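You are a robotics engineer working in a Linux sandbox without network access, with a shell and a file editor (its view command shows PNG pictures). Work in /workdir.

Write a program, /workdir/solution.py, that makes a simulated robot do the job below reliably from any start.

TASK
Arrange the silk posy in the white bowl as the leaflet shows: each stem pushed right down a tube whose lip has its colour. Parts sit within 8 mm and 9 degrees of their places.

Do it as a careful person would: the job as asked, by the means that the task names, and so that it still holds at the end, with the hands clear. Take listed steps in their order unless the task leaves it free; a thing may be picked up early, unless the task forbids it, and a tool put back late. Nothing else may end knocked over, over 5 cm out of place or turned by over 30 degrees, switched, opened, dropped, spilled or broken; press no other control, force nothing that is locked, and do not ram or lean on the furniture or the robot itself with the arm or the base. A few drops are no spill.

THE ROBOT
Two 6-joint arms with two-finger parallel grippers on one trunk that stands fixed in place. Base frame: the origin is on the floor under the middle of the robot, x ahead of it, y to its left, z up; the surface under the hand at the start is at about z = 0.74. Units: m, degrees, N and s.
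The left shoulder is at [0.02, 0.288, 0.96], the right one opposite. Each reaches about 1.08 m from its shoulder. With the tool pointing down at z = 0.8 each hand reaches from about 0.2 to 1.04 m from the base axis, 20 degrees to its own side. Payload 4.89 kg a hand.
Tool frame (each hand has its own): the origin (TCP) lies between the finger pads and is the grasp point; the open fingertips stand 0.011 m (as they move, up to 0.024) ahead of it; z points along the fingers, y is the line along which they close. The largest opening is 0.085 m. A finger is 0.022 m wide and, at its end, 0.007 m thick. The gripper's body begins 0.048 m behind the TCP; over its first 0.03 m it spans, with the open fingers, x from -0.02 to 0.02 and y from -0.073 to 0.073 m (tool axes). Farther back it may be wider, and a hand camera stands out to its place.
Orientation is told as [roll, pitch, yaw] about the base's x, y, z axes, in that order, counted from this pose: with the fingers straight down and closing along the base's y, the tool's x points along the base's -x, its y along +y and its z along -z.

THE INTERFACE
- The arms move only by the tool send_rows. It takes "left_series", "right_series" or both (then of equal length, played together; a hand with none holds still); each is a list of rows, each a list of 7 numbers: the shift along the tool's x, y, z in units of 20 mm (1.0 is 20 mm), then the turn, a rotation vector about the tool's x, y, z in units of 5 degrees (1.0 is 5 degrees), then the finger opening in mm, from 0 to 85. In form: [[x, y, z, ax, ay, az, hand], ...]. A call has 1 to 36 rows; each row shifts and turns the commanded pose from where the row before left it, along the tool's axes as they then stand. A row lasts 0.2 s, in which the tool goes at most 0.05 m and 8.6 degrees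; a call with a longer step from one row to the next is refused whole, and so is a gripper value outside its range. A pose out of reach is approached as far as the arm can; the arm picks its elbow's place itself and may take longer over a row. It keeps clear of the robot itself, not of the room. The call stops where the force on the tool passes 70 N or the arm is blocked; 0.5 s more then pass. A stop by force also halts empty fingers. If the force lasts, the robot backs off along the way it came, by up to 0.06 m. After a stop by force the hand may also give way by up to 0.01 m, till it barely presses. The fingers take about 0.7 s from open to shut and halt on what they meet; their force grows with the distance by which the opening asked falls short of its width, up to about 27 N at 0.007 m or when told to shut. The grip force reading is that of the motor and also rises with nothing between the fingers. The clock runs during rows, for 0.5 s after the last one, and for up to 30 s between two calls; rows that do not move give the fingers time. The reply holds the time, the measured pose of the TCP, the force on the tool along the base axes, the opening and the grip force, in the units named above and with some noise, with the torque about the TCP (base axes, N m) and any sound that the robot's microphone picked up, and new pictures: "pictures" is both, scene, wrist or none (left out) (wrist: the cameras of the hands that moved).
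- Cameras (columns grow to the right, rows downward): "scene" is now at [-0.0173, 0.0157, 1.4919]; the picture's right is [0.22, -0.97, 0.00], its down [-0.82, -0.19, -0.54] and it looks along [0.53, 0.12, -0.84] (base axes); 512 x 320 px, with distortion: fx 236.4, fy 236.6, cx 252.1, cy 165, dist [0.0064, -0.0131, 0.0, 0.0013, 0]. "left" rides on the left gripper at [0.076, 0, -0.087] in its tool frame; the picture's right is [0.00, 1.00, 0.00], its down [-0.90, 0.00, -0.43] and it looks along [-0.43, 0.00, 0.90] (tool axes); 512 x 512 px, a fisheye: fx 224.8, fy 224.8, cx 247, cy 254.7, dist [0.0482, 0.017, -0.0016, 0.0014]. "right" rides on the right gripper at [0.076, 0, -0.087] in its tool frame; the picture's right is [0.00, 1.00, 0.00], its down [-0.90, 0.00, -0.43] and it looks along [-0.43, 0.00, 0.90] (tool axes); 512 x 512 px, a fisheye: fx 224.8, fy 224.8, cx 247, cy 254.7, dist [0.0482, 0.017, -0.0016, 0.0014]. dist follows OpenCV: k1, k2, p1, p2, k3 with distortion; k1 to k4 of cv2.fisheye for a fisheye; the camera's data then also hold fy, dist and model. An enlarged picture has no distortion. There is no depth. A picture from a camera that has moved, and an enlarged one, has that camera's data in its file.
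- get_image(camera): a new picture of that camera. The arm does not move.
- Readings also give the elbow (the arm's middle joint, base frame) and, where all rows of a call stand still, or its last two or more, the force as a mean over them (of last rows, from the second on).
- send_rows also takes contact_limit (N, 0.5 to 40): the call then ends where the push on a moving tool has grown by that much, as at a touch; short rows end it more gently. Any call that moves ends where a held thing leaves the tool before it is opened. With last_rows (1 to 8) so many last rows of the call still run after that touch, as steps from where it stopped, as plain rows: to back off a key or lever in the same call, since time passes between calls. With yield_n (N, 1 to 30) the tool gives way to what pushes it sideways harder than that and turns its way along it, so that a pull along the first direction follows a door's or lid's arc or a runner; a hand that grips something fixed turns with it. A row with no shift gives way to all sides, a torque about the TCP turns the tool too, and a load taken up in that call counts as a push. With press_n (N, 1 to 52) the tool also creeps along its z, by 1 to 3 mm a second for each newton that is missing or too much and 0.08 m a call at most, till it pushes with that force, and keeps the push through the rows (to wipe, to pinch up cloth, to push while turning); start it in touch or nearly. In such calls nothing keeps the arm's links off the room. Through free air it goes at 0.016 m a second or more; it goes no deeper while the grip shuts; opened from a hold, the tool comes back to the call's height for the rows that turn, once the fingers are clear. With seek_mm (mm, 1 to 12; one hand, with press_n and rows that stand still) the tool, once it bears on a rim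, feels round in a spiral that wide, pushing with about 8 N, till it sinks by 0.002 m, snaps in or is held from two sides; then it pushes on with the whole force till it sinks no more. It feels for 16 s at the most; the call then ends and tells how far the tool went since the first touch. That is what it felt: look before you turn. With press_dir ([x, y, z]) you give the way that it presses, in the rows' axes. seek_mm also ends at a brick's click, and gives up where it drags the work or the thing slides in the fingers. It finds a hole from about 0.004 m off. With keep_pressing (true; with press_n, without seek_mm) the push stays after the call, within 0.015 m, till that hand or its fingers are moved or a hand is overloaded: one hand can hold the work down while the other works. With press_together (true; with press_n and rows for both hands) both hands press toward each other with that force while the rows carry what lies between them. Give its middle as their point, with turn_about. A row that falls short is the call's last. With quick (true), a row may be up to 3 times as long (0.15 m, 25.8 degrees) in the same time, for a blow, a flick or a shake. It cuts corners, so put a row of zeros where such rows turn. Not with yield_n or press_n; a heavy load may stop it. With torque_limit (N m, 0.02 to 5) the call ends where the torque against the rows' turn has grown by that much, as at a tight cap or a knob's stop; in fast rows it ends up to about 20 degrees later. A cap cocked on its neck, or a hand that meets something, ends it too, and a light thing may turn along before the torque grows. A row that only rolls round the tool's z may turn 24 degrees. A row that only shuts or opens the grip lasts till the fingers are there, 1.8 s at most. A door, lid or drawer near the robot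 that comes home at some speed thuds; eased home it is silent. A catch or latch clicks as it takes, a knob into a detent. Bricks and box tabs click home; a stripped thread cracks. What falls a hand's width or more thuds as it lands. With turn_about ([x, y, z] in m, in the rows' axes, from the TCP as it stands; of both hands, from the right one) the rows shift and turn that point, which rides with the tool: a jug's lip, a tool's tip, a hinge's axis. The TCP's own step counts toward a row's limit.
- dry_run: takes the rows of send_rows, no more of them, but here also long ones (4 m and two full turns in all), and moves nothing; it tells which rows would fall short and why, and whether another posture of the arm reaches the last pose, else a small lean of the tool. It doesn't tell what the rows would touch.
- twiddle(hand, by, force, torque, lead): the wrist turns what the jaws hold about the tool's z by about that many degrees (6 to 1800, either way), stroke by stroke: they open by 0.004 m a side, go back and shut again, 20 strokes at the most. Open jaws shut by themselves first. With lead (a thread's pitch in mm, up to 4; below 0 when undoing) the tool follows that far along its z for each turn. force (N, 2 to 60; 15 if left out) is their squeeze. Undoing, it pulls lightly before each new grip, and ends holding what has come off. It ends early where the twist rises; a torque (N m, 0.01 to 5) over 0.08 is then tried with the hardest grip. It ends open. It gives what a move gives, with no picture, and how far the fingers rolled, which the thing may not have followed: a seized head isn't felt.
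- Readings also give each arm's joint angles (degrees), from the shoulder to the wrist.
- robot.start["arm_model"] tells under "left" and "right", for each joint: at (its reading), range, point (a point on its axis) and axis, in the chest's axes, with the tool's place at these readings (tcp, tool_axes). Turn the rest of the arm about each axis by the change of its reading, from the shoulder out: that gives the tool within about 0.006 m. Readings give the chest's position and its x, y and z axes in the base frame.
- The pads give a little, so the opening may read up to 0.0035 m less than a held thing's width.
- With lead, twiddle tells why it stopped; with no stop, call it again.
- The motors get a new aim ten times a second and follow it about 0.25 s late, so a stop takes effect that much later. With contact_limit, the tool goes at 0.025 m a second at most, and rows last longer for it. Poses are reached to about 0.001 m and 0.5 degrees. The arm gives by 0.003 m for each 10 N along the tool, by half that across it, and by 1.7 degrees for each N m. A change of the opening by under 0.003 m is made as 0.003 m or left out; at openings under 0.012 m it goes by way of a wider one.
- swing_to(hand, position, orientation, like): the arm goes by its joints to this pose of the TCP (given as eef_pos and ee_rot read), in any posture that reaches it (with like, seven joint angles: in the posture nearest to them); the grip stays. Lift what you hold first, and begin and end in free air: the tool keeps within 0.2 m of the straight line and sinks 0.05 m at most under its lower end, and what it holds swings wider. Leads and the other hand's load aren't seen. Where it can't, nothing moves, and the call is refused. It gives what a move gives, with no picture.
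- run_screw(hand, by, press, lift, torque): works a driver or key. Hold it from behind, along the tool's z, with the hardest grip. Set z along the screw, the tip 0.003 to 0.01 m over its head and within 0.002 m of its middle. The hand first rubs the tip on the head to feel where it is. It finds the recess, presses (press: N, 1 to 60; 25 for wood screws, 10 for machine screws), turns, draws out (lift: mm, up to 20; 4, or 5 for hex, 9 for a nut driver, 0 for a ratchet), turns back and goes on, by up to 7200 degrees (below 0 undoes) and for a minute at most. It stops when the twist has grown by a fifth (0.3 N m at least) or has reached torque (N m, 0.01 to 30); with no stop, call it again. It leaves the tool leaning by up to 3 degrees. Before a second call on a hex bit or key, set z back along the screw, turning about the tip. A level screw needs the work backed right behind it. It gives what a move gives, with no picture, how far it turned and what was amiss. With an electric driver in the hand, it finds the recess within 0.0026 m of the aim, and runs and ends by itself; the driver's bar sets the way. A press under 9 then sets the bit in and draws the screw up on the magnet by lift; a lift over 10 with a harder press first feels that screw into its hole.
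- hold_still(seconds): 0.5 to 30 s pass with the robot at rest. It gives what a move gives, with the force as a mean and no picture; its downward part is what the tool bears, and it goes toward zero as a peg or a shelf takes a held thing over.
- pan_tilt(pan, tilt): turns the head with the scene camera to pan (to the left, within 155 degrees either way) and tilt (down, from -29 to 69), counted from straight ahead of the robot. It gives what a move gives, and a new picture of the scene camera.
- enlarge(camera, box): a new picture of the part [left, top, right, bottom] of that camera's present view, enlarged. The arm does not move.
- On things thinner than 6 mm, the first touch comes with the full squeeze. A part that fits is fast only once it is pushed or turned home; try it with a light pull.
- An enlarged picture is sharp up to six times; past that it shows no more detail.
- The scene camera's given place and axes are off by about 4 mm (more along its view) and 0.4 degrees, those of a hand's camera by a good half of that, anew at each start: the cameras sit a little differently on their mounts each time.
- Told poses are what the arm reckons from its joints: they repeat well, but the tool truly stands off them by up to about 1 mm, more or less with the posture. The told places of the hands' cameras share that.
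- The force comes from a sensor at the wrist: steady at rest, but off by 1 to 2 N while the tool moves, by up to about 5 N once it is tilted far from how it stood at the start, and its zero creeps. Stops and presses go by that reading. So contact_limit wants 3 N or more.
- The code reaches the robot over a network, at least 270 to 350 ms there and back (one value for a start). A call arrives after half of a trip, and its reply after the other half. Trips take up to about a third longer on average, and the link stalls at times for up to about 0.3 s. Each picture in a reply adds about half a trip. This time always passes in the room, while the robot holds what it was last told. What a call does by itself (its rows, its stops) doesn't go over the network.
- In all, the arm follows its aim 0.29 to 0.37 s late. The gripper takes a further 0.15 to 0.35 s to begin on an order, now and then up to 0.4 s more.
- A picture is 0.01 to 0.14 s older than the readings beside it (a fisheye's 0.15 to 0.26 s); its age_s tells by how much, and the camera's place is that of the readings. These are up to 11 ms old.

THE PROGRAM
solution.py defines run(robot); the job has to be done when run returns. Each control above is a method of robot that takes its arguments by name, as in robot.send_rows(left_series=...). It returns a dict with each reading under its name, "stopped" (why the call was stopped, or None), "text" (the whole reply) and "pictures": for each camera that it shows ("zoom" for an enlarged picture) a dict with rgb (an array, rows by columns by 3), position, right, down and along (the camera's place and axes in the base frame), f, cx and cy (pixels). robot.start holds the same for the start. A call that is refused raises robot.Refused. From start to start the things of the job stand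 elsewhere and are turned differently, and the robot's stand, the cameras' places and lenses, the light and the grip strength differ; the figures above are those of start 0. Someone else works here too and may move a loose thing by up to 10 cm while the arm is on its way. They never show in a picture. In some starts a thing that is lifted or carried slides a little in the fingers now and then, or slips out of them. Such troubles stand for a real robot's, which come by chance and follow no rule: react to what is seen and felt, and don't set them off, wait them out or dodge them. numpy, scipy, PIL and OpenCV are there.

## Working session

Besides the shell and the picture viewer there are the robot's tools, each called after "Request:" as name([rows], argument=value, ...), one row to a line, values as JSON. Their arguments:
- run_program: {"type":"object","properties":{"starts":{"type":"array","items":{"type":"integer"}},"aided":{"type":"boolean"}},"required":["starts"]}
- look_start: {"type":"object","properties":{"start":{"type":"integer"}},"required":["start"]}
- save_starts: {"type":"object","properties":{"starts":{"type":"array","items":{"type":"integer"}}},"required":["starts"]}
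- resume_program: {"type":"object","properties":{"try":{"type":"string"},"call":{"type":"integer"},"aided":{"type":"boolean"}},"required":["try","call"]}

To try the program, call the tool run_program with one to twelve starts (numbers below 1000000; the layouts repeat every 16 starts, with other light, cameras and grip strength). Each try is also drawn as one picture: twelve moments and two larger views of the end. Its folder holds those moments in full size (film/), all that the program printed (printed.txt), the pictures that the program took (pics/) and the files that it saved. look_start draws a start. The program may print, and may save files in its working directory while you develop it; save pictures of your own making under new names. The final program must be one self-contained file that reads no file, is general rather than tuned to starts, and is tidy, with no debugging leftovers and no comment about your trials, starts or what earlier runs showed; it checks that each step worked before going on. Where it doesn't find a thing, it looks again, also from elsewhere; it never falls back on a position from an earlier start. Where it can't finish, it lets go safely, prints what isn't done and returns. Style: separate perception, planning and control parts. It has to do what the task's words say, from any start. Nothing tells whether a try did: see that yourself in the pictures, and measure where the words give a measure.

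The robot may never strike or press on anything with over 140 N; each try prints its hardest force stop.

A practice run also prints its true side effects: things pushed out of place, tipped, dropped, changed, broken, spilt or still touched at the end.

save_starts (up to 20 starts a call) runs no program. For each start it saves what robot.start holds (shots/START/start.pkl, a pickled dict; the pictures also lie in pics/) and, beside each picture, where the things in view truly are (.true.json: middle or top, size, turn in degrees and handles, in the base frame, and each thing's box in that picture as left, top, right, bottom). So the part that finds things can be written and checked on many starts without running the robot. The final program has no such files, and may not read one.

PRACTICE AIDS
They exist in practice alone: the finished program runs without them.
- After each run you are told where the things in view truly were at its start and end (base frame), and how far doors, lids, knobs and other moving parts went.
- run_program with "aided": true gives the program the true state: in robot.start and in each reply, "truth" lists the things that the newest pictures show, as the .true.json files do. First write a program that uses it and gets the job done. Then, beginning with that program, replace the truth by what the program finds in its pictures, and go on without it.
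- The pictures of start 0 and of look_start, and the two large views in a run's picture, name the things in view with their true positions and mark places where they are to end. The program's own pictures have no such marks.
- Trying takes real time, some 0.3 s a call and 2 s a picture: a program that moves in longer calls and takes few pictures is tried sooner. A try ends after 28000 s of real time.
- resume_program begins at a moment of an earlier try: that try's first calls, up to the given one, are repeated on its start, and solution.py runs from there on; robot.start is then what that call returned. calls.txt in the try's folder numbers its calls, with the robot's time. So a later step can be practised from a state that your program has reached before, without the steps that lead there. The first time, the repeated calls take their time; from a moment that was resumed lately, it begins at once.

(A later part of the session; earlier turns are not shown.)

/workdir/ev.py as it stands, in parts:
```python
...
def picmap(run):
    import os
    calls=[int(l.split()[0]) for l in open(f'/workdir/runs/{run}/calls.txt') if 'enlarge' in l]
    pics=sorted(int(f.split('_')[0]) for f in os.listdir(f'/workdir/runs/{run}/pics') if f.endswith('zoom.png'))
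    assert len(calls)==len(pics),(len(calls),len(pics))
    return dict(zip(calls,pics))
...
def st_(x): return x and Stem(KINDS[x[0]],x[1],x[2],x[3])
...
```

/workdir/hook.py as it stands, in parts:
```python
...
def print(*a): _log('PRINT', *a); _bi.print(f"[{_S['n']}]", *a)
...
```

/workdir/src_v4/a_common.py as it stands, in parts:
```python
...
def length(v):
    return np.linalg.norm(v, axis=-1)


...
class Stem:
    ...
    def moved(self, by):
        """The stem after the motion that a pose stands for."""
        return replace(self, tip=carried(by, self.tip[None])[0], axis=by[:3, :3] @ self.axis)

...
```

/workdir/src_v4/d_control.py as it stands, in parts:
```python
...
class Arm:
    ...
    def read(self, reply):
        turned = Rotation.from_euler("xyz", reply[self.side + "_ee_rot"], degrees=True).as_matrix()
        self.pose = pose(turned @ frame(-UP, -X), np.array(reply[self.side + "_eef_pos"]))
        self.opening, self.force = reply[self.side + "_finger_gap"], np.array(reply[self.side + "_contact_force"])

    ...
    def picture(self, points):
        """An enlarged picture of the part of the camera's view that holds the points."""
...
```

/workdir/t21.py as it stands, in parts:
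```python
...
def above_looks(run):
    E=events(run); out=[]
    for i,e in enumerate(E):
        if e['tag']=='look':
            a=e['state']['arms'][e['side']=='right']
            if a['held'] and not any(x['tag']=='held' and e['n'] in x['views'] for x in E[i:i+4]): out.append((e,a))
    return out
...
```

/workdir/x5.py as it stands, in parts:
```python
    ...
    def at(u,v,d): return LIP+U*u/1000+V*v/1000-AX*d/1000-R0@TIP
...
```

```bash
cd /workdir; for f in t16.py t20.py t21.py dev.py mock.py all.sh; do echo "=== $f"; cat $f; done; ls runs | tail -40; nproc; free -g
```

```text
=== t16.py
from ev import *
def scene_from(E,e):
    s=e['state']; stock=[x for x in E if x['tag']=='stock' and x['n']<=e['n']][-1]
    return Scene(Bowl(**s['bowl']),s['leaflet'] and Placed(**s['leaflet']),[Placed(**b) for b in s['blocks']],[st_(x) for x in s['loose']],s['filled'],stock['table'],stock['clutter'])
if __name__=='__main__':
  for run in sys.argv[1:]:
    E=events(run); looks={e['n']:e for e in E if e['tag']=='look'}; o=[]
    for e in E:
        if e['tag']=='stem' and st_(e['before']).is_upright and e['after']:
            sc=scene_from(E,e); V=[view_of(run,looks[n]) for n in e['views']]; x=st_(e['before']); old=st_(e['after'])
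            sc.loose=[y for y in sc.loose if length(y.head-x.head)>.001]
            new=measure_stem(V,x,sc); ts=[np.array(t['centre']) for t in e['truth'] if t['name']==x.kind.name]; t=min(ts,key=lambda t:length(t-x.at(.06)))
            o.append(f"{x.kind.name[:3]} old {length((old.head-t)[:2])*1000:.1f} ({angle_between(old.axis,UP):.1f}) new {length((new.head-t)[:2])*1000:.1f} {old.score:.2f}/{new.score:.2f}")
    print(run,*o,sep=' | ')
=== t20.py
from t16 import *
def survey_views(run,E,stock):
    ns=[n for n in picmap(run) if n<=stock['n']][-12:]; s=stock['state']; V=[]
    for i,n in enumerate(ns):
        p=picture(run,n); v=View(p,Camera(**s['arms'][i>=6]['cam'])); v.rgb=p['rgb']; v.cover_with_heads([Bowl(**s['bowl']).seated(k) for k in s['filled']]); V.append(v)
    return V
if __name__=='__main__':
  run=sys.argv[1]; E=events(run); A=arms_of(int(run.split('start')[1])%16)
  for e in [e for e in E if e['tag']=='stock' and int(sys.argv[2])<=e['n']<=int(sys.argv[3])]:
    V=survey_views(run,E,e); sc=scene_from(E,e); found=find_stems(V,sc,ndimage.binary_dilation(sc.table,iterations=12))
    print(e['n'],*[f'{x.kind.name[:4]} {x.score:.2f}' for x in found])
    sc.loose=[stem for kind in KINDS for stem in [s for s in found if s.kind is kind][:len(sc.free_tubes(kind))]]
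    g=plan_job(A,sc)
    if g:
        import t10; print('  ',g.stem.head.round(3),g.stem.axis.round(2),g.arm.side,t10.desc(g),len(plan_looks(g.arm,g.stem,Obstacles(sc,sc.posy()))))
        a=g.arm; a.held=g.stem.moved(np.linalg.inv(g.pose)); a.pose=shifted(g.pose,g.away*LIFT); a.gap=.004; sc.loose.remove(g.stem); P=plan_put_down(a,sc); print('  down',P is not None and (a.held.moved(P).head.round(3),tilt(P).round(), plan_way(a,shifted(P,UP*APPROACH),Obstacles(sc,sc.posy()+sc.loose,parked_mate(a))) is not None)); a.held=None; a.pose=a.rest; a.gap=.085
=== t21.py
from ev import *
import glob
def above_looks(run):
    E=events(run); out=[]
    for i,e in enumerate(E):
        if e['tag']=='look':
            a=e['state']['arms'][e['side']=='right']
            if a['held'] and not any(x['tag']=='held' and e['n'] in x['views'] for x in E[i:i+4]): out.append((e,a))
    return out
if __name__=='__main__':
  ims=[]
  for run,n in (('022_start33',732),('022_start43',128),('022_start42',996)):
    for e,a in above_looks(run):
        if e['n']==n:
            v=view_of(run,e); s=st_(a['held']).moved(a['pose']); im=gam(v.rgb[...,::-1]).copy()
            for q in v.project(s.at(np.array([0,.02,.04]))): cv2.circle(im,tuple(np.round(q).astype(int)),2,(255,255,0),-1)
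            for q in v.project(Bowl(**e['state']['bowl']).lips()): cv2.circle(im,tuple(np.round(q).astype(int)),2,(255,0,255),-1)
            c=s.at(s.kind.length/2); print(c.round(4),[t for t in e['truth'] if length(np.array(t['centre'])-c)<.03])
            ims.append(im)
  sheet(ims,3,'v/a.png')
=== dev.py
import glob,pickle,time,sys
for f in sorted(glob.glob('/workdir/src/[a-d]_*.py')): exec(compile(open(f).read(),f,'exec'))
def load(s):
    log=pickle.load(open(f'/workdir/data/survey{s}.pkl','rb')); cams={k:Camera() for k in ('left','right')}
    for k in cams: cams[k].cast=colour_cast([r['pictures']['zoom'] for n,r in log if n=='survey' and r['side']==k])
    V={'survey':[],'calib':[]}
    for n,r in log:
        v=View(r['pictures']['zoom'],cams[r['side']]); v.rgb=r['pictures']['zoom']['rgb']; v.side=r['side']; V[n].append(v)
    truth={}
    for n,r in log:
        for t in r['truth']: truth[(t['name'],tuple(t['centre']))]=t
    return V['survey'],V['calib'],cams,list(truth.values())
def loadc(s):
    S,C,cams,T=load(s); b,c,_=pickle.load(open('/workdir/data/calib.pkl','rb'))[s]
    for k in cams: cams[k].shift,cams[k].twist=c[k]
    for v in S+C: v.remount()
    return S,C,Bowl(**b),T
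COL={LEAF:(0,255,0),LAVENDER:(255,0,200),CREAM:(0,255,255),PINK:(255,160,255),RED:(0,0,255)}
def draw(v,stems,scale=1):
    im=cv2.resize(v.rgb[...,::-1],None,fx=scale,fy=scale,interpolation=cv2.INTER_CUBIC)
    for st in stems:
        uv=np.round(((v.project(st.at(np.array([0,st.kind.bare,st.kind.head,st.kind.length])))+.5)*scale-.5)*16).astype(int)
        if np.abs(uv).max()>3e4*scale: continue
        cv2.line(im,tuple(uv[0]),tuple(uv[3]),COL[st.kind],1,cv2.LINE_AA,4)
        for p in uv: cv2.circle(im,tuple(p),24,(255,255,255),-1,cv2.LINE_AA,4)
        cv2.putText(im,f'{st.score:.2f}',tuple(uv[2]//16+[8,-8]),0,.4,(255,255,0))
    return im
def scene_of(s):
    d=pickle.load(open(f'/workdir/data/scene{s}.pkl','rb'))
    sc=Scene(Bowl(**d['bowl']),Placed(**d['leaflet']),[Placed(**b) for b in d['blocks']],[Stem(KINDS[k],t,a,c) for k,t,a,c in d['stems']])
    sc.table=d["table"]; sc.clutter=d.get("clutter")
    return sc,d
def topmap(sc,wood=None,k=600):
    W,H=int(1.4*k),int(.8*k); px=lambda p:(int((.84-p[1])*k),int((.96-p[0])*k))
    im=np.zeros((H,W,3),np.uint8)
    if wood is not None: im[:]=cv2.resize((wood[::-1,::-1]*70).astype(np.uint8),(W,H))[...,None]
    for b in sc.blocks: cv2.polylines(im,[np.array([px(b.centre+heading(b.yaw+45+a)*BLOCK_HALF*2**.5) for a in (0,90,180,270)])],True,(80,160,220))
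    cv2.circle(im,px(sc.bowl.centre),int(k*BOWL_RADIUS),(255,255,255))
    l=sc.leaflet; cv2.line(im,px(l.centre+heading(l.yaw+90)*.213),px(l.centre-heading(l.yaw+90)*.213),(255,255,255))
    for st in sc.loose+[sc.bowl.seated(i) for i in sc.filled]:
        for c,r in zip(*st.spheres()): cv2.circle(im,px(c),max(1,int(r*k)),COL[st.kind],1)
        if st.tip[2]>.756 or (st.head[2]>.772 and not st.is_upright): cv2.putText(im,f'{(st.tip[2]-TABLE)*1000:.0f}/{(st.head[2]-TABLE)*1000:.0f}',px(st.head),0,.35,(255,255,0))
    return im
class FakeArm:
    def __init__(s,st,side):
        s.side=side; s.kinematics=Kinematics(st['arm_model'][side],np.array(st['chest position'])); s.gap=.085; s.held=None
        s.rest=pose(frame(-UP,-X),[.42,.62 if side=='left' else -.5,1.08]); s.pose=s.rest
def arms_of(s):
    st=pickle.load(open(f'/workdir/shots/{s}/start.pkl','rb')); A=[FakeArm(st,k) for k in ('left','right')]; A[0].mate,A[1].mate=A[1],A[0]; return A
=== mock.py
import dev
from dev import *
class Mock:
    class Refused(Exception): pass
    def __init__(s,n):
        s.start=pickle.load(open(f'/workdir/shots/{n}/start.pkl','rb')); s.rep={k:v for k,v in s.start.items() if k.startswith(('left','right'))}; s.t=0; s.n=0; s.gap={'left':.085,'right':.085}
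    def send_rows(s,**k):
        s.n+=1; side='left' if 'left_series' in k else 'right'; rows=np.array(k[side+'_series']); a=s.F.arms[side=='right']; P=a.pose.copy(); stopped=None
        assert len(rows)<=36 and length(rows[:,:3]).max()*.02<=.05 and length(rows[:,3:6]).max()*5<=8.6 and 0<=rows[0,6]<=85,rows
        for r in rows:
            P=P@pose(Rotation.from_rotvec(r[3:6]*5,degrees=True).as_matrix(),r[:3]*.02); s.t+=.2 if 'contact_limit' not in k else max(.2,length(r[:3])*.02/.025)
            if a.held and 'contact_limit' in k and min(length(a.held.moved(P).tip-s.F.scene.bowl.seated(i).tip) for i in range(17))<.001: stopped='touch'; break
        s.t+=.8; s.rep[side+'_eef_pos']=P[:3,3].round(4); s.rep[side+'_ee_rot']=Rotation.from_matrix(P[:3,:3]@np.diag([-1,1,-1.])).as_euler('xyz',degrees=True).round(1)
        g=rows[0,6]/1000
        if g>0: s.gap[side]=g
        elif not a.held and s.gap[side]>0.005: s.gap[side]=.0044 if s.gap[side]<.021 else s.grip.stem.kind.width
        s.rep[side+'_finger_gap']=s.gap[side]; return dict(s.rep,stopped=stopped,t=s.t)
    def hold_still(s,seconds): s.n+=1; s.t+=1; return dict(s.rep,stopped=None,t=s.t)
    def enlarge(s,camera,box):
        s.n+=1; s.t+=.5; assert 0<=min(box) and max(box)<=512,box
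        a=s.F.arms[camera=='right']; R=a.pose[:3,:3]@CAMERA_AXES
        return dict(pictures=dict(zoom=dict(rgb=np.zeros((512,512,3),np.uint8),position=carried(a.pose,CAMERA_PLACE[None])[0],right=R[:,0],down=R[:,1],along=R[:,2],f=400,cx=256,cy=400)))
def go(n):
    m=Mock(n); F=m.F=Florist(m); sc,d=scene_of(n); t0=time.time(); first=[1]
    def stock():
        F.survey()
        if first: vars(F.scene).update(vars(sc)); F.calibrated=True; first.pop()
    F.take_stock=stock; old=F.reach
    def grip(g): m.grip=g; return old(g)
    F.reach=grip
    dev.measure_stem=lambda v,x,sc:x; dev.measure_held=lambda v,x:x; dev.refine_bowl=lambda v,b:b; dev.colour_cast=lambda p:np.zeros(2); dev.has_shifted=lambda *a:False; dev.is_seated=lambda *a:True
    r=F.arrange(); F.withdraw(); print(n,r,'filled',len(F.scene.filled),'robot t',round(m.t),'calls',m.n,'cpu',round(time.time()-t0))
if __name__=='__main__':
    for n in map(int,sys.argv[1:]): go(n)
=== all.sh
python3 $1 0 1 2 3 4 5 6 7 > o1.txt 2>&1 & python3 $1 8 9 10 11 12 13 14 15 > o2.txt 2>&1; wait; cat o1.txt o2.txt
012_start3
012_start6
013_start15
014_start15
015_start11
015_start4
016_start17
016_start18
016_start23
016_start24
016_start25
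016_start26
016_start27
016_start29
017_start17
018_start16
018_start19
018_start20
018_start21
018_start22
018_start28
018_start30
018_start31
019_start28
020_start28
021_start30
022_start28
022_start30
022_start31
022_start33
022_start34
022_start39
022_start42
022_start43
023_start33
024_start43
025_start43
026_start43
027_start43
028_start43
2
               total        used        free      shared  buff/cache   available
Mem:               3           0           3           0           0           3
Swap:              0           0           0
```

```bash
cd /workdir; cat hist.py | head -30; sed -n 100,150p runs/022_start30/dev.txt | cut -c1-200
```

```text
from ev import *
run,name=sys.argv[1:3]; p=np.array(eval(sys.argv[3])); last=None
for e in events(run):
    if e['tag']=='look':
        ts=[t['centre'] for t in e['truth'] if t['name'].startswith(name) and length(np.array(t['centre'][:2])-p)<.12]
        if ts!=last: print(e['n'],e['side'],ts)
        last=ts
[ 243  584.2]   stem lavender stem [ 0.481 -0.092  0.843] score 0.66 dtip [3.3, 0.0, 0.0] dhead [3.3, 0.0, 0.0] z [8.0, 103.0] truth-me [-0.4, 0.7, 0.5] along 0.5
[ 246  590.1]   weigh 1.7
[ 246  590.1] GRIP right lavender stem [ 0.484 -0.092  0.843] pl 93.4 sl 38.0 side -0.0 at [1.0, -0.0, 11.2] score 0.52 gap 0.035 cost 1.4 tilt 38
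[ 247  593.7]   feel right False left 0.9  [-1.2, -5.4, -1.7] 0.0357
[ 248  595.8]   got True 0.016
[ 249  598.6]   feel right False left 1.0 tip off 1.0 [-1.0, -5.7, -2.4] 0.016
[ 250  599.9]   weigh 2.0
[ 255  613.9]   held score 0.82 dtip [-1.3, -1.9, 0.4] dhead [-0.3, -1.7, 0.7] truth-me [1.1, 1.6, -1.2] along -2.0
[ 255  613.9]   hold right pl 92.4 sl 37.3 side 0.0 at [0.5, -0.2, 11.6] score 0.82 gap 0.016
[ 256  619.8] INSERT right (7, 180)
[ 260  626.3]   bowl ([1.1, 1.3], -0.0) [14]
[ 261  629.8]   feel right False left 0.7 tip off 0.3 [-0.4, -0.8, 0.1] 0.016
[ 262  631.7]   pre tip off 0.6
[ 263  635.9]   feel right False left 0.7 tip off 1.2 [-1.9, -3.3, 1.4] 0.016
[ 265  639.6]   feel right True left 8.6 tip off 1.2 [-0.1, -2.3, -0.3] 0.016
[ 268  644.1]   inserted True 5
[ 275  659.1]   stem lavender stem [0.463 0.493 0.843] score 0.70 dtip [0.7, -0.1, 0.0] dhead [0.7, -0.1, 0.0] z [8.0, 103.0] truth-me [-0.4, 1.0, 0.5] along 0.5
[ 278  668.1]   weigh -0.7
[ 278  668.1] GRIP left lavender stem [0.463 0.493 0.843] pl 93.4 sl 38.0 side 0.0 at [1.0, 0.0, 11.2] score 0.51 gap 0.035 cost 1.4 tilt 38
[ 279  671.7]   feel left False left 1.3  [0.2, 0.7, 0.9] 0.0353
[ 280  673.7]   got True 0.0156
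[ 281  676.4]   feel left False left 0.7 tip off 0.3 [-0.6, 1.5, -0.4] 0.0156
[ 282  677.7]   weigh 0.2
[ 287  688.1]   held score 0.86 dtip [1.1, 0.5, 0.5] dhead [1.7, 0.6, 0.4] truth-me [-0.1, -0.3, -1.3] along -1.0
[ 287  688.1]   hold left pl 92.1 sl 37.6 side -0.4 at [2.4, 0.1, 10.2] score 0.86 gap 0.0156
[ 288  694.4] INSERT left (4, 180)
[ 292  701.0]   bowl ([-0.4, -1.1], 0.3) [14]
[ 293  704.5]   feel left False left 0.3 tip off 0.2 [0.4, 0.1, 0.4] 0.0152
[ 294  706.2]   pre tip off 0.3
[ 295  710.4]   feel left False left 0.5 tip off 0.6 [-0.2, 0.7, 1.0] 0.0152
[ 297  714.5]   feel left True left 7.4 tip off 0.7 [0.8, 0.9, 0.1] 0.0152
[ 300  719.2]   inserted True 6
[ 307  733.8]   stem lavender stem [ 0.412 -0.24   0.843] score 0.69 dtip [1.0, 0.7, 0.0] dhead [1.0, 0.7, 0.0] z [8.0, 103.0] truth-me [-0.4, 0.1, 0.5] along 0.5
[ 310  741.5]   weigh 1.6
[ 310  741.5] GRIP right lavender stem [ 0.413 -0.239  0.843] pl 93.4 sl 38.0 side 0.0 at [1.0, 0.0, 11.2] score 0.47 gap 0.035 cost 1.4 tilt 38
[ 311  745.1]   feel right False left 0.5  [-1.6, -2.4, -1.2] 0.0357
[ 312  747.2]   got True 0.016
[ 313  750.0]   feel right False left 0.6 tip off 0.5 [-1.3, -2.3, -1.2] 0.016
[ 314  751.3]   weigh 1.3
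[ 319  766.6]   held score 0.82 dtip [-1.5, -2.0, -0.4] dhead [-0.8, -1.2, 0.5] truth-me [0.6, 1.6, -0.6] along -1.7
[ 319  766.6]   hold right pl 91.9 sl 37.3 side -0.4 at [-0.0, 0.1, 12.0] score 0.82 gap 0.016
[ 320  772.5] INSERT right (6, 200)
[ 322  775.3]   bowl ([2.6, 1.6], -0.0) [17]
[ 323  778.6]   feel right False left 0.8 tip off 1.0 [-0.2, -0.9, 1.3] 0.016
[ 324  780.4]   pre tip off 1.1
[ 325  784.6]   feel right False left 0.7 tip off 1.0 [-2.9, -3.1, -0.3] 0.016
[ 327  788.2]   feel right True left 9.6 tip off 0.6 [-2.5, -1.6, 0.2] 0.016
[ 330  792.9]   inserted True 7
[ 337  808.8]   stem lavender stem [0.391 0.343 0.843] score 0.72 dtip [0.1, 0.3, 0.0] dhead [0.1, 0.3, 0.0] z [8.0, 103.0] truth-me [0.4, 1.0, 0.5] along 0.5
[ 342  817.5]   weigh 1.3
[ 342  817.5] GRIP left lavender stem [0.391 0.343 0.843] pl 93.4 sl 38.0 side 0.0 at [1.0, 0.0, 11.2] score 0.46 gap 0.035 cost 1.4 tilt 38
```

```bash
cd /workdir; cat > t22.py <<'E'
import re,glob,collections
rows=[]
for f in sorted(glob.glob('runs/01[68]_*/dev.txt')+glob.glob('runs/022*/dev.txt')):
    L=open(f).read().split('\n'); 
    for i,l in enumerate(L):
        if 'INSERT' in l and 'None' not in l:
            h=[x for x in L[max(0,i-4):i] if ' hold ' in x]
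            if not h: continue
            g0=float(h[-1].split('gap')[1]); tube=int(re.search(r'\((\d+),',l).group(1)); gs=[]; res=None; seek=False
            for x in L[i+1:i+14]:
                if 'feel ' in x: p=x.split(); gs.append((('T' if 'True' in x else 'F'),float(re.search(r'left ([\d.]+)',x[x.index('e left'):] if 'e left' in x else x).group(1)),round((float(p[-1])-g0)*1000,1)))
                if 'SEEK' in x: seek=True
                if 'inserted' in x: res=x.split()[-2]; break
                if 'PRINT' in x: res='TROUBLE '+x[22:70]; break
            rows.append((f[5:16],l[:5],tube,g0,gs,seek,res))
for k,(a,b) in dict(leaf=(0,4),lav=(4,8),rose=(8,17)).items():
    R=[r for r in rows if a<=r[2]<b]; print(k,len(R))
    for j in range(3): print('  ',j,sorted(collections.Counter(r[4][j][2] for r in R if len(r[4])>j and r[6]=='True' and not r[5]).items()))
    for r in R:
        if r[6]!='True' or r[5]: print('   ',r)
E
python3 t22.py
```

```text
leaf 134
   0 [(-0.3, 1), (0.0, 87)]
   1 [(-0.6, 2), (-0.3, 3), (0.0, 83)]
   2 [(-0.6, 2), (-0.3, 3), (0.0, 83)]
    ('016_start17', '[ 137', 3, 0.0044, [('F', 0.4, 0.0), ('F', 0.7, 0.0), ('T', 12.0, 0.0)], False, 'False')
    ('016_start17', '[ 155', 3, 0.0044, [('F', 0.3, 0.0), ('T', 21.7, 0.0)], False, 'False')
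    ('016_start25', '[ 150', 2, 0.0044, [('F', 0.7, 0.0), ('T', 22.3, 0.0)], False, 'False')
    ('016_start26', '[ 118', 3, 0.0043, [('F', 0.5, 0.0), ('F', 1.4, 0.0), ('T', 11.8, 0.0)], False, 'False')
    ('018_start16', '[ 288', 2, 0.0044, [('F', 0.7, 0.0), ('F', 1.8, 0.0), ('T', 13.8, 0.0)], False, 'False')
    ('018_start22', '[  62', 0, 0.0044, [('F', 0.6, 0.0), ('T', 21.2, 0.0)], False, 'False')
    ('018_start22', '[ 105', 3, 0.0044, [('F', 0.4, 0.0), ('T', 22.4, 0.0)], False, 'False')
    ('018_start30', '[ 100', 1, 0.0046, [('F', 0.6, 0.0), ('T', 21.5, 0.0)], False, 'False')
    ('018_start30', '[ 113', 1, 0.0046, [('F', 0.4, 0.0), ('T', 2.1, 0.0)], False, 'False')
    ('018_start30', '[ 126', 1, 0.0046, [('F', 0.6, 0.0), ('T', 21.0, 0.0)], False, 'False')
    ('018_start30', '[ 139', 1, 0.0046, [('F', 0.8, 0.0), ('T', 21.0, 0.0)], False, 'False')
    ('018_start30', '[ 225', 1, 0.0046, [('F', 0.4, 0.0), ('T', 20.4, 0.0)], False, 'False')
    ('018_start30', '[ 238', 1, 0.0046, [('F', 0.8, 0.0), ('T', 19.9, 0.0)], False, 'False')
    ('018_start30', '[ 251', 1, 0.0046, [('F', 0.5, 0.0), ('F', 1.8, 0.0), ('T', 13.6, 0.0)], False, 'False')
    ('018_start30', '[ 265', 1, 0.0046, [('F', 0.8, 0.0), ('T', 2.1, 0.0)], False, 'False')
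    ('018_start30', '[ 361', 1, 0.0046, [('F', 0.9, 0.0), ('T', 21.2, 0.0)], False, 'False')
    ('018_start30', '[ 374', 1, 0.0046, [('F', 0.7, 0.0), ('T', 22.3, 0.0)], False, 'False')
    ('018_start30', '[ 387', 1, 0.0046, [('F', 0.3, 0.0), ('T', 4.5, 0.0)], False, 'False')
    ('018_start30', '[ 400', 1, 0.0046, [('F', 0.7, 0.0), ('T', 21.4, 0.0)], False, 'False')
    ('018_start30', '[ 488', 3, 0.0046, [('F', 0.9, 0.0), ('T', 20.8, 0.0)], False, 'False')
    ('018_start30', '[ 503', 3, 0.0046, [('F', 0.3, 0.0), ('T', 21.6, 0.0)], False, 'False')
    ('018_start30', '[ 516', 3, 0.0046, [('F', 0.7, 0.0), ('T', 3.2, 0.0)], False, 'False')
    ('018_start30', '[ 529', 3, 0.0046, [('F', 0.7, 0.0), ('T', 21.3, 0.0)], False, 'False')
    ('018_start30', '[ 588', 3, 0.0046, [('F', 0.5, 0.0), ('T', 20.0, 0.0)], False, 'False')
    ('018_start30', '[ 603', 3, 0.0046, [('F', 0.5, 0.0), ('T', 22.6, 0.0)], False, 'False')
    ('018_start30', '[ 616', 3, 0.0046, [('F', 0.5, 0.0), ('F', 2.4, 0.0), ('T', 11.9, 0.0)], False, 'False')
    ('018_start30', '[ 630', 3, 0.0046, [('F', 0.3, 0.0), ('T', 21.0, 0.0)], False, 'False')
    ('018_start30', '[ 689', 3, 0.0046, [('F', 0.6, 0.0), ('T', 19.5, 0.0)], False, 'False')
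    ('018_start30', '[ 704', 3, 0.0046, [('F', 0.6, 0.0), ('T', 21.8, 0.0)], False, 'False')
    ('018_start30', '[ 717', 3, 0.0046, [('F', 1.2, 0.0), ('T', 22.0, 0.0)], False, 'False')
    ('018_start30', '[ 730', 3, 0.0046, [('F', 0.3, 0.0), ('T', 1.7, 0.0)], False, 'False')
    ('018_start30', '[ 789', 3, 0.0046, [('F', 0.8, 0.0), ('T', 8.9, 0.0)], False, 'False')
    ('018_start30', '[ 804', 3, 0.0046, [('F', 0.3, 0.0), ('T', 21.9, 0.0)], False, 'False')
    ('018_start30', '[ 870', 2, 0.0046, [('F', 0.4, 0.0), ('T', 6.6, 0.0)], False, 'False')
    ('018_start30', '[ 883', 2, 0.0046, [('F', 0.7, 0.0), ('T', 6.7, 0.0)], False, 'False')
    ('018_start30', '[ 896', 2, 0.0046, [('F', 0.3, 0.0), ('T', 7.5, 0.0)], False, 'False')
    ('022_start28', '[ 144', 3, 0.0046, [('F', 0.9, 0.0), ('T', 21.9, 0.0)], True, 'True')
    ('022_start30', '[ 172', 1, 0.0046, [('F', 0.6, 0.0), ('T', 21.1, 0.0)], True, 'True')
    ('022_start30', '[ 224', 2, 0.0046, [('F', 0.3, 0.0), ('T', 4.0, 0.0)], True, 'True')
    ('022_start31', '[ 237', 2, 0.0044, [('F', 0.9, 0.0), ('F', 1.0, 0.0), ('T', 11.7, 0.0)], True, 'True')
    ('022_start34', '[  93', 1, 0.0044, [('F', 0.7, 0.0), ('T', 8.1, 0.0)], True, 'True')
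    ('022_start39', '[  62', 0, 0.0044, [('F', 0.1, 0.0), ('T', 5.7, 0.0)], True, 'True')
    ('022_start39', '[  93', 3, 0.0044, [('F', 0.2, 0.0), ('T', 20.6, 0.0)], True, 'True')
    ('022_start39', '[ 124', 1, 0.0048, [('F', 1.2, 0.0), ('F', 0.7, -0.4), ('T', 11.6, -0.4)], True, 'False')
    ('022_start43', '[ 126', 3, 0.0045, [('F', 0.2, 0.0), ('T', 20.9, 0.0)], True, 'False')
    ('022_start43', '[ 140', 3, 0.0045, [], False, 'TROUBLE oking again: the bowl is no longer where it was.')
lav 95
   0 [(-0.7, 1), (-0.5, 2), (-0.4, 3), (0.0, 89)]
   1 [(-0.7, 2), (-0.6, 1), (-0.5, 3), (-0.4, 5), (0.0, 83), (0.3, 1)]
   2 [(-0.7, 2), (-0.6, 2), (-0.5, 3), (-0.4, 5), (0.0, 82), (0.3, 1)]
rose 222
   0 [(-0.9, 1), (-0.8, 2), (-0.7, 1), (-0.6, 1), (-0.5, 3), (-0.4, 2), (-0.3, 3), (-0.2, 1), (0.0, 187)]
   1 [(-1.1, 1), (-1.0, 1), (-0.9, 1), (-0.8, 2), (-0.6, 2), (-0.5, 3), (-0.4, 3), (-0.3, 4), (-0.2, 1), (0.0, 183)]
   2 [(-1.1, 1), (-1.0, 2), (-0.9, 1), (-0.8, 2), (-0.6, 2), (-0.5, 3), (-0.4, 3), (-0.3, 4), (-0.2, 1), (0.0, 182)]
    ('016_start18', '[ 559', 13, 0.0387, [('F', 0.5, -0.3), ('T', 21.8, -0.3)], False, 'False')
    ('016_start18', '[ 646', 14, 0.0387, [('F', 0.7, -0.3), ('F', 1.1, -0.3), ('T', 2.0, -0.3)], False, 'False')
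    ('016_start18', '[ 800', 16, 0.0445, [('F', 0.6, 0.0), ('F', 0.6, -0.5), ('F', 1.4, -0.5)], False, 'False')
    ('016_start23', '[ 620', 14, 0.0389, [('F', 0.5, 0.0), ('T', 21.0, 0.0)], False, 'False')
    ('018_start22', '[ 516', 10, 0.04, [('F', 0.3, -1.2), ('F', 0.6, -1.2), ('T', 2.6, -1.2)], False, 'False')
    ('018_start30', '[1208', 9, 0.0395, [('F', 0.8, 0.0), ('T', 23.0, 0.0)], False, 'False')
    ('018_start30', '[1348', 15, 0.0391, [('F', 0.4, 0.0), ('T', 19.3, 0.0)], False, 'False')
    ('018_start30', '[1451', 16, 0.0452, [('F', 0.5, 0.0), ('T', 24.0, 0.0)], False, 'False')
    ('022_start30', '[ 806', 14, 0.0399, [('F', 0.8, 0.0), ('T', 23.0, 0.0)], True, 'True')
    ('022_start31', '[ 579', 12, 0.0393, [('F', 0.5, -0.4), ('F', 0.4, -0.4), ('F', 0.8, -0.4)], False, 'False')
    ('022_start33', '[ 728', 12, 0.0392, [('F', 0.8, -0.4), ('T', 22.3, -0.4)], True, 'TROUBLE oking again: a stem does not stand in its tube.')
    ('022_start34', '[ 484', 11, 0.0399, [('F', 0.8, -0.6), ('T', 22.3, -0.6)], True, 'True')
    ('022_start34', '[ 530', 8, 0.0389, [('F', 1.4, -0.5), ('F', 1.0, -0.5), ('T', 2.1, -0.5)], False, 'False')
    ('022_start34', '[ 902', 14, 0.0399, [('F', 0.7, -0.2), ('T', 23.3, -0.2)], True, 'False')
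    ('022_start34', '[ 920', 14, 0.0397, [('F', 0.8, -0.4), ('T', 23.7, -0.4)], True, 'False')
    ('022_start34', '[ 938', 14, 0.0384, [('F', 0.6, -0.8), ('F', 0.5, -1.7), ('F', 0.6, -1.7)], False, 'False')
    ('022_start39', '[ 692', 14, 0.0394, [], False, 'TROUBLE oking again: the bowl is no longer where it was.')
    ('022_start42', '[ 992', 16, 0.0445, [('F', 0.7, 0.0), ('F', 0.8, 0.0), ('T', 11.0, 0.0)], True, 'TROUBLE oking again: a stem does not stand in its tube.')
    ('022_start43', '[ 419', 11, 0.0396, [('F', 0.6, 0.0), ('T', 22.4, -0.9)], True, 'False')
    ('022_start43', '[ 775', 15, 0.0387, [('F', 0.4, -0.6), ('F', 1.8, -0.6), ('F', 2.5, -0.6)], False, 'False')
    ('022_start43', '[ 794', 15, 0.0381, [('F', 0.4, -0.9), ('F', 0.6, -0.9), ('F', 1.3, -0.9)], False, 'False')
```

```bash
cd /workdir; export OMP_NUM_THREADS=1; cat > t23.py <<'E'
from t21 import *
import re
out=[]
for f in sorted(glob.glob('runs/01[68]_*/dev.txt')+glob.glob('runs/022*/dev.txt')):
    run=f.split('/')[1]; L=open(f).read().split('\n')
    try: picmap(run)
    except Exception as ex: print(run,'no pics',ex); continue
    for e,a in above_looks(run):
        i=next((i for i,l in enumerate(L) if l.startswith(f'[{e["n"]:4d}') and 'bowl' in l),None)
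        if i is None: continue
        res='?'; first=[]
        for x in L[i+1:i+14]:
            if 'feel ' in x: first.append('True' in x)
            if 'SEEK' in x: res='seek'; break
            if 'inserted' in x: res=x.split()[-2]; break
            if 'PRINT' in x: res='trouble'; break
        p=picture(run,e['n']); s=st_(a['held']).moved(a['pose']); c=s.at(s.kind.length/2)
        t=[np.array(t['centre'])-c for t in e['truth'] if t['name']==s.kind.name and length(np.array(t['centre'])-c)<.03]
        p['rgb']=cv2.imencode('.png',p['rgb'])[1]
        out.append(dict(run=run,n=e['n'],res=res,e=dict(e,truth=None),a=a,p=p,t=min(t,key=length,default=None)))
pickle.dump(out,open('data/above.pkl','wb')); print(len(out))
import collections; print(collections.Counter(o['res'] for o in out))
E
python3 t23.py; ls -la data/above.pkl
```

```text
451
Counter({'True': 384, 'False': 49, 'seek': 16, 'trouble': 2})
-rw-r--r-- 1 agent agent 180344633 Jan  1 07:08 data/above.pkl
```

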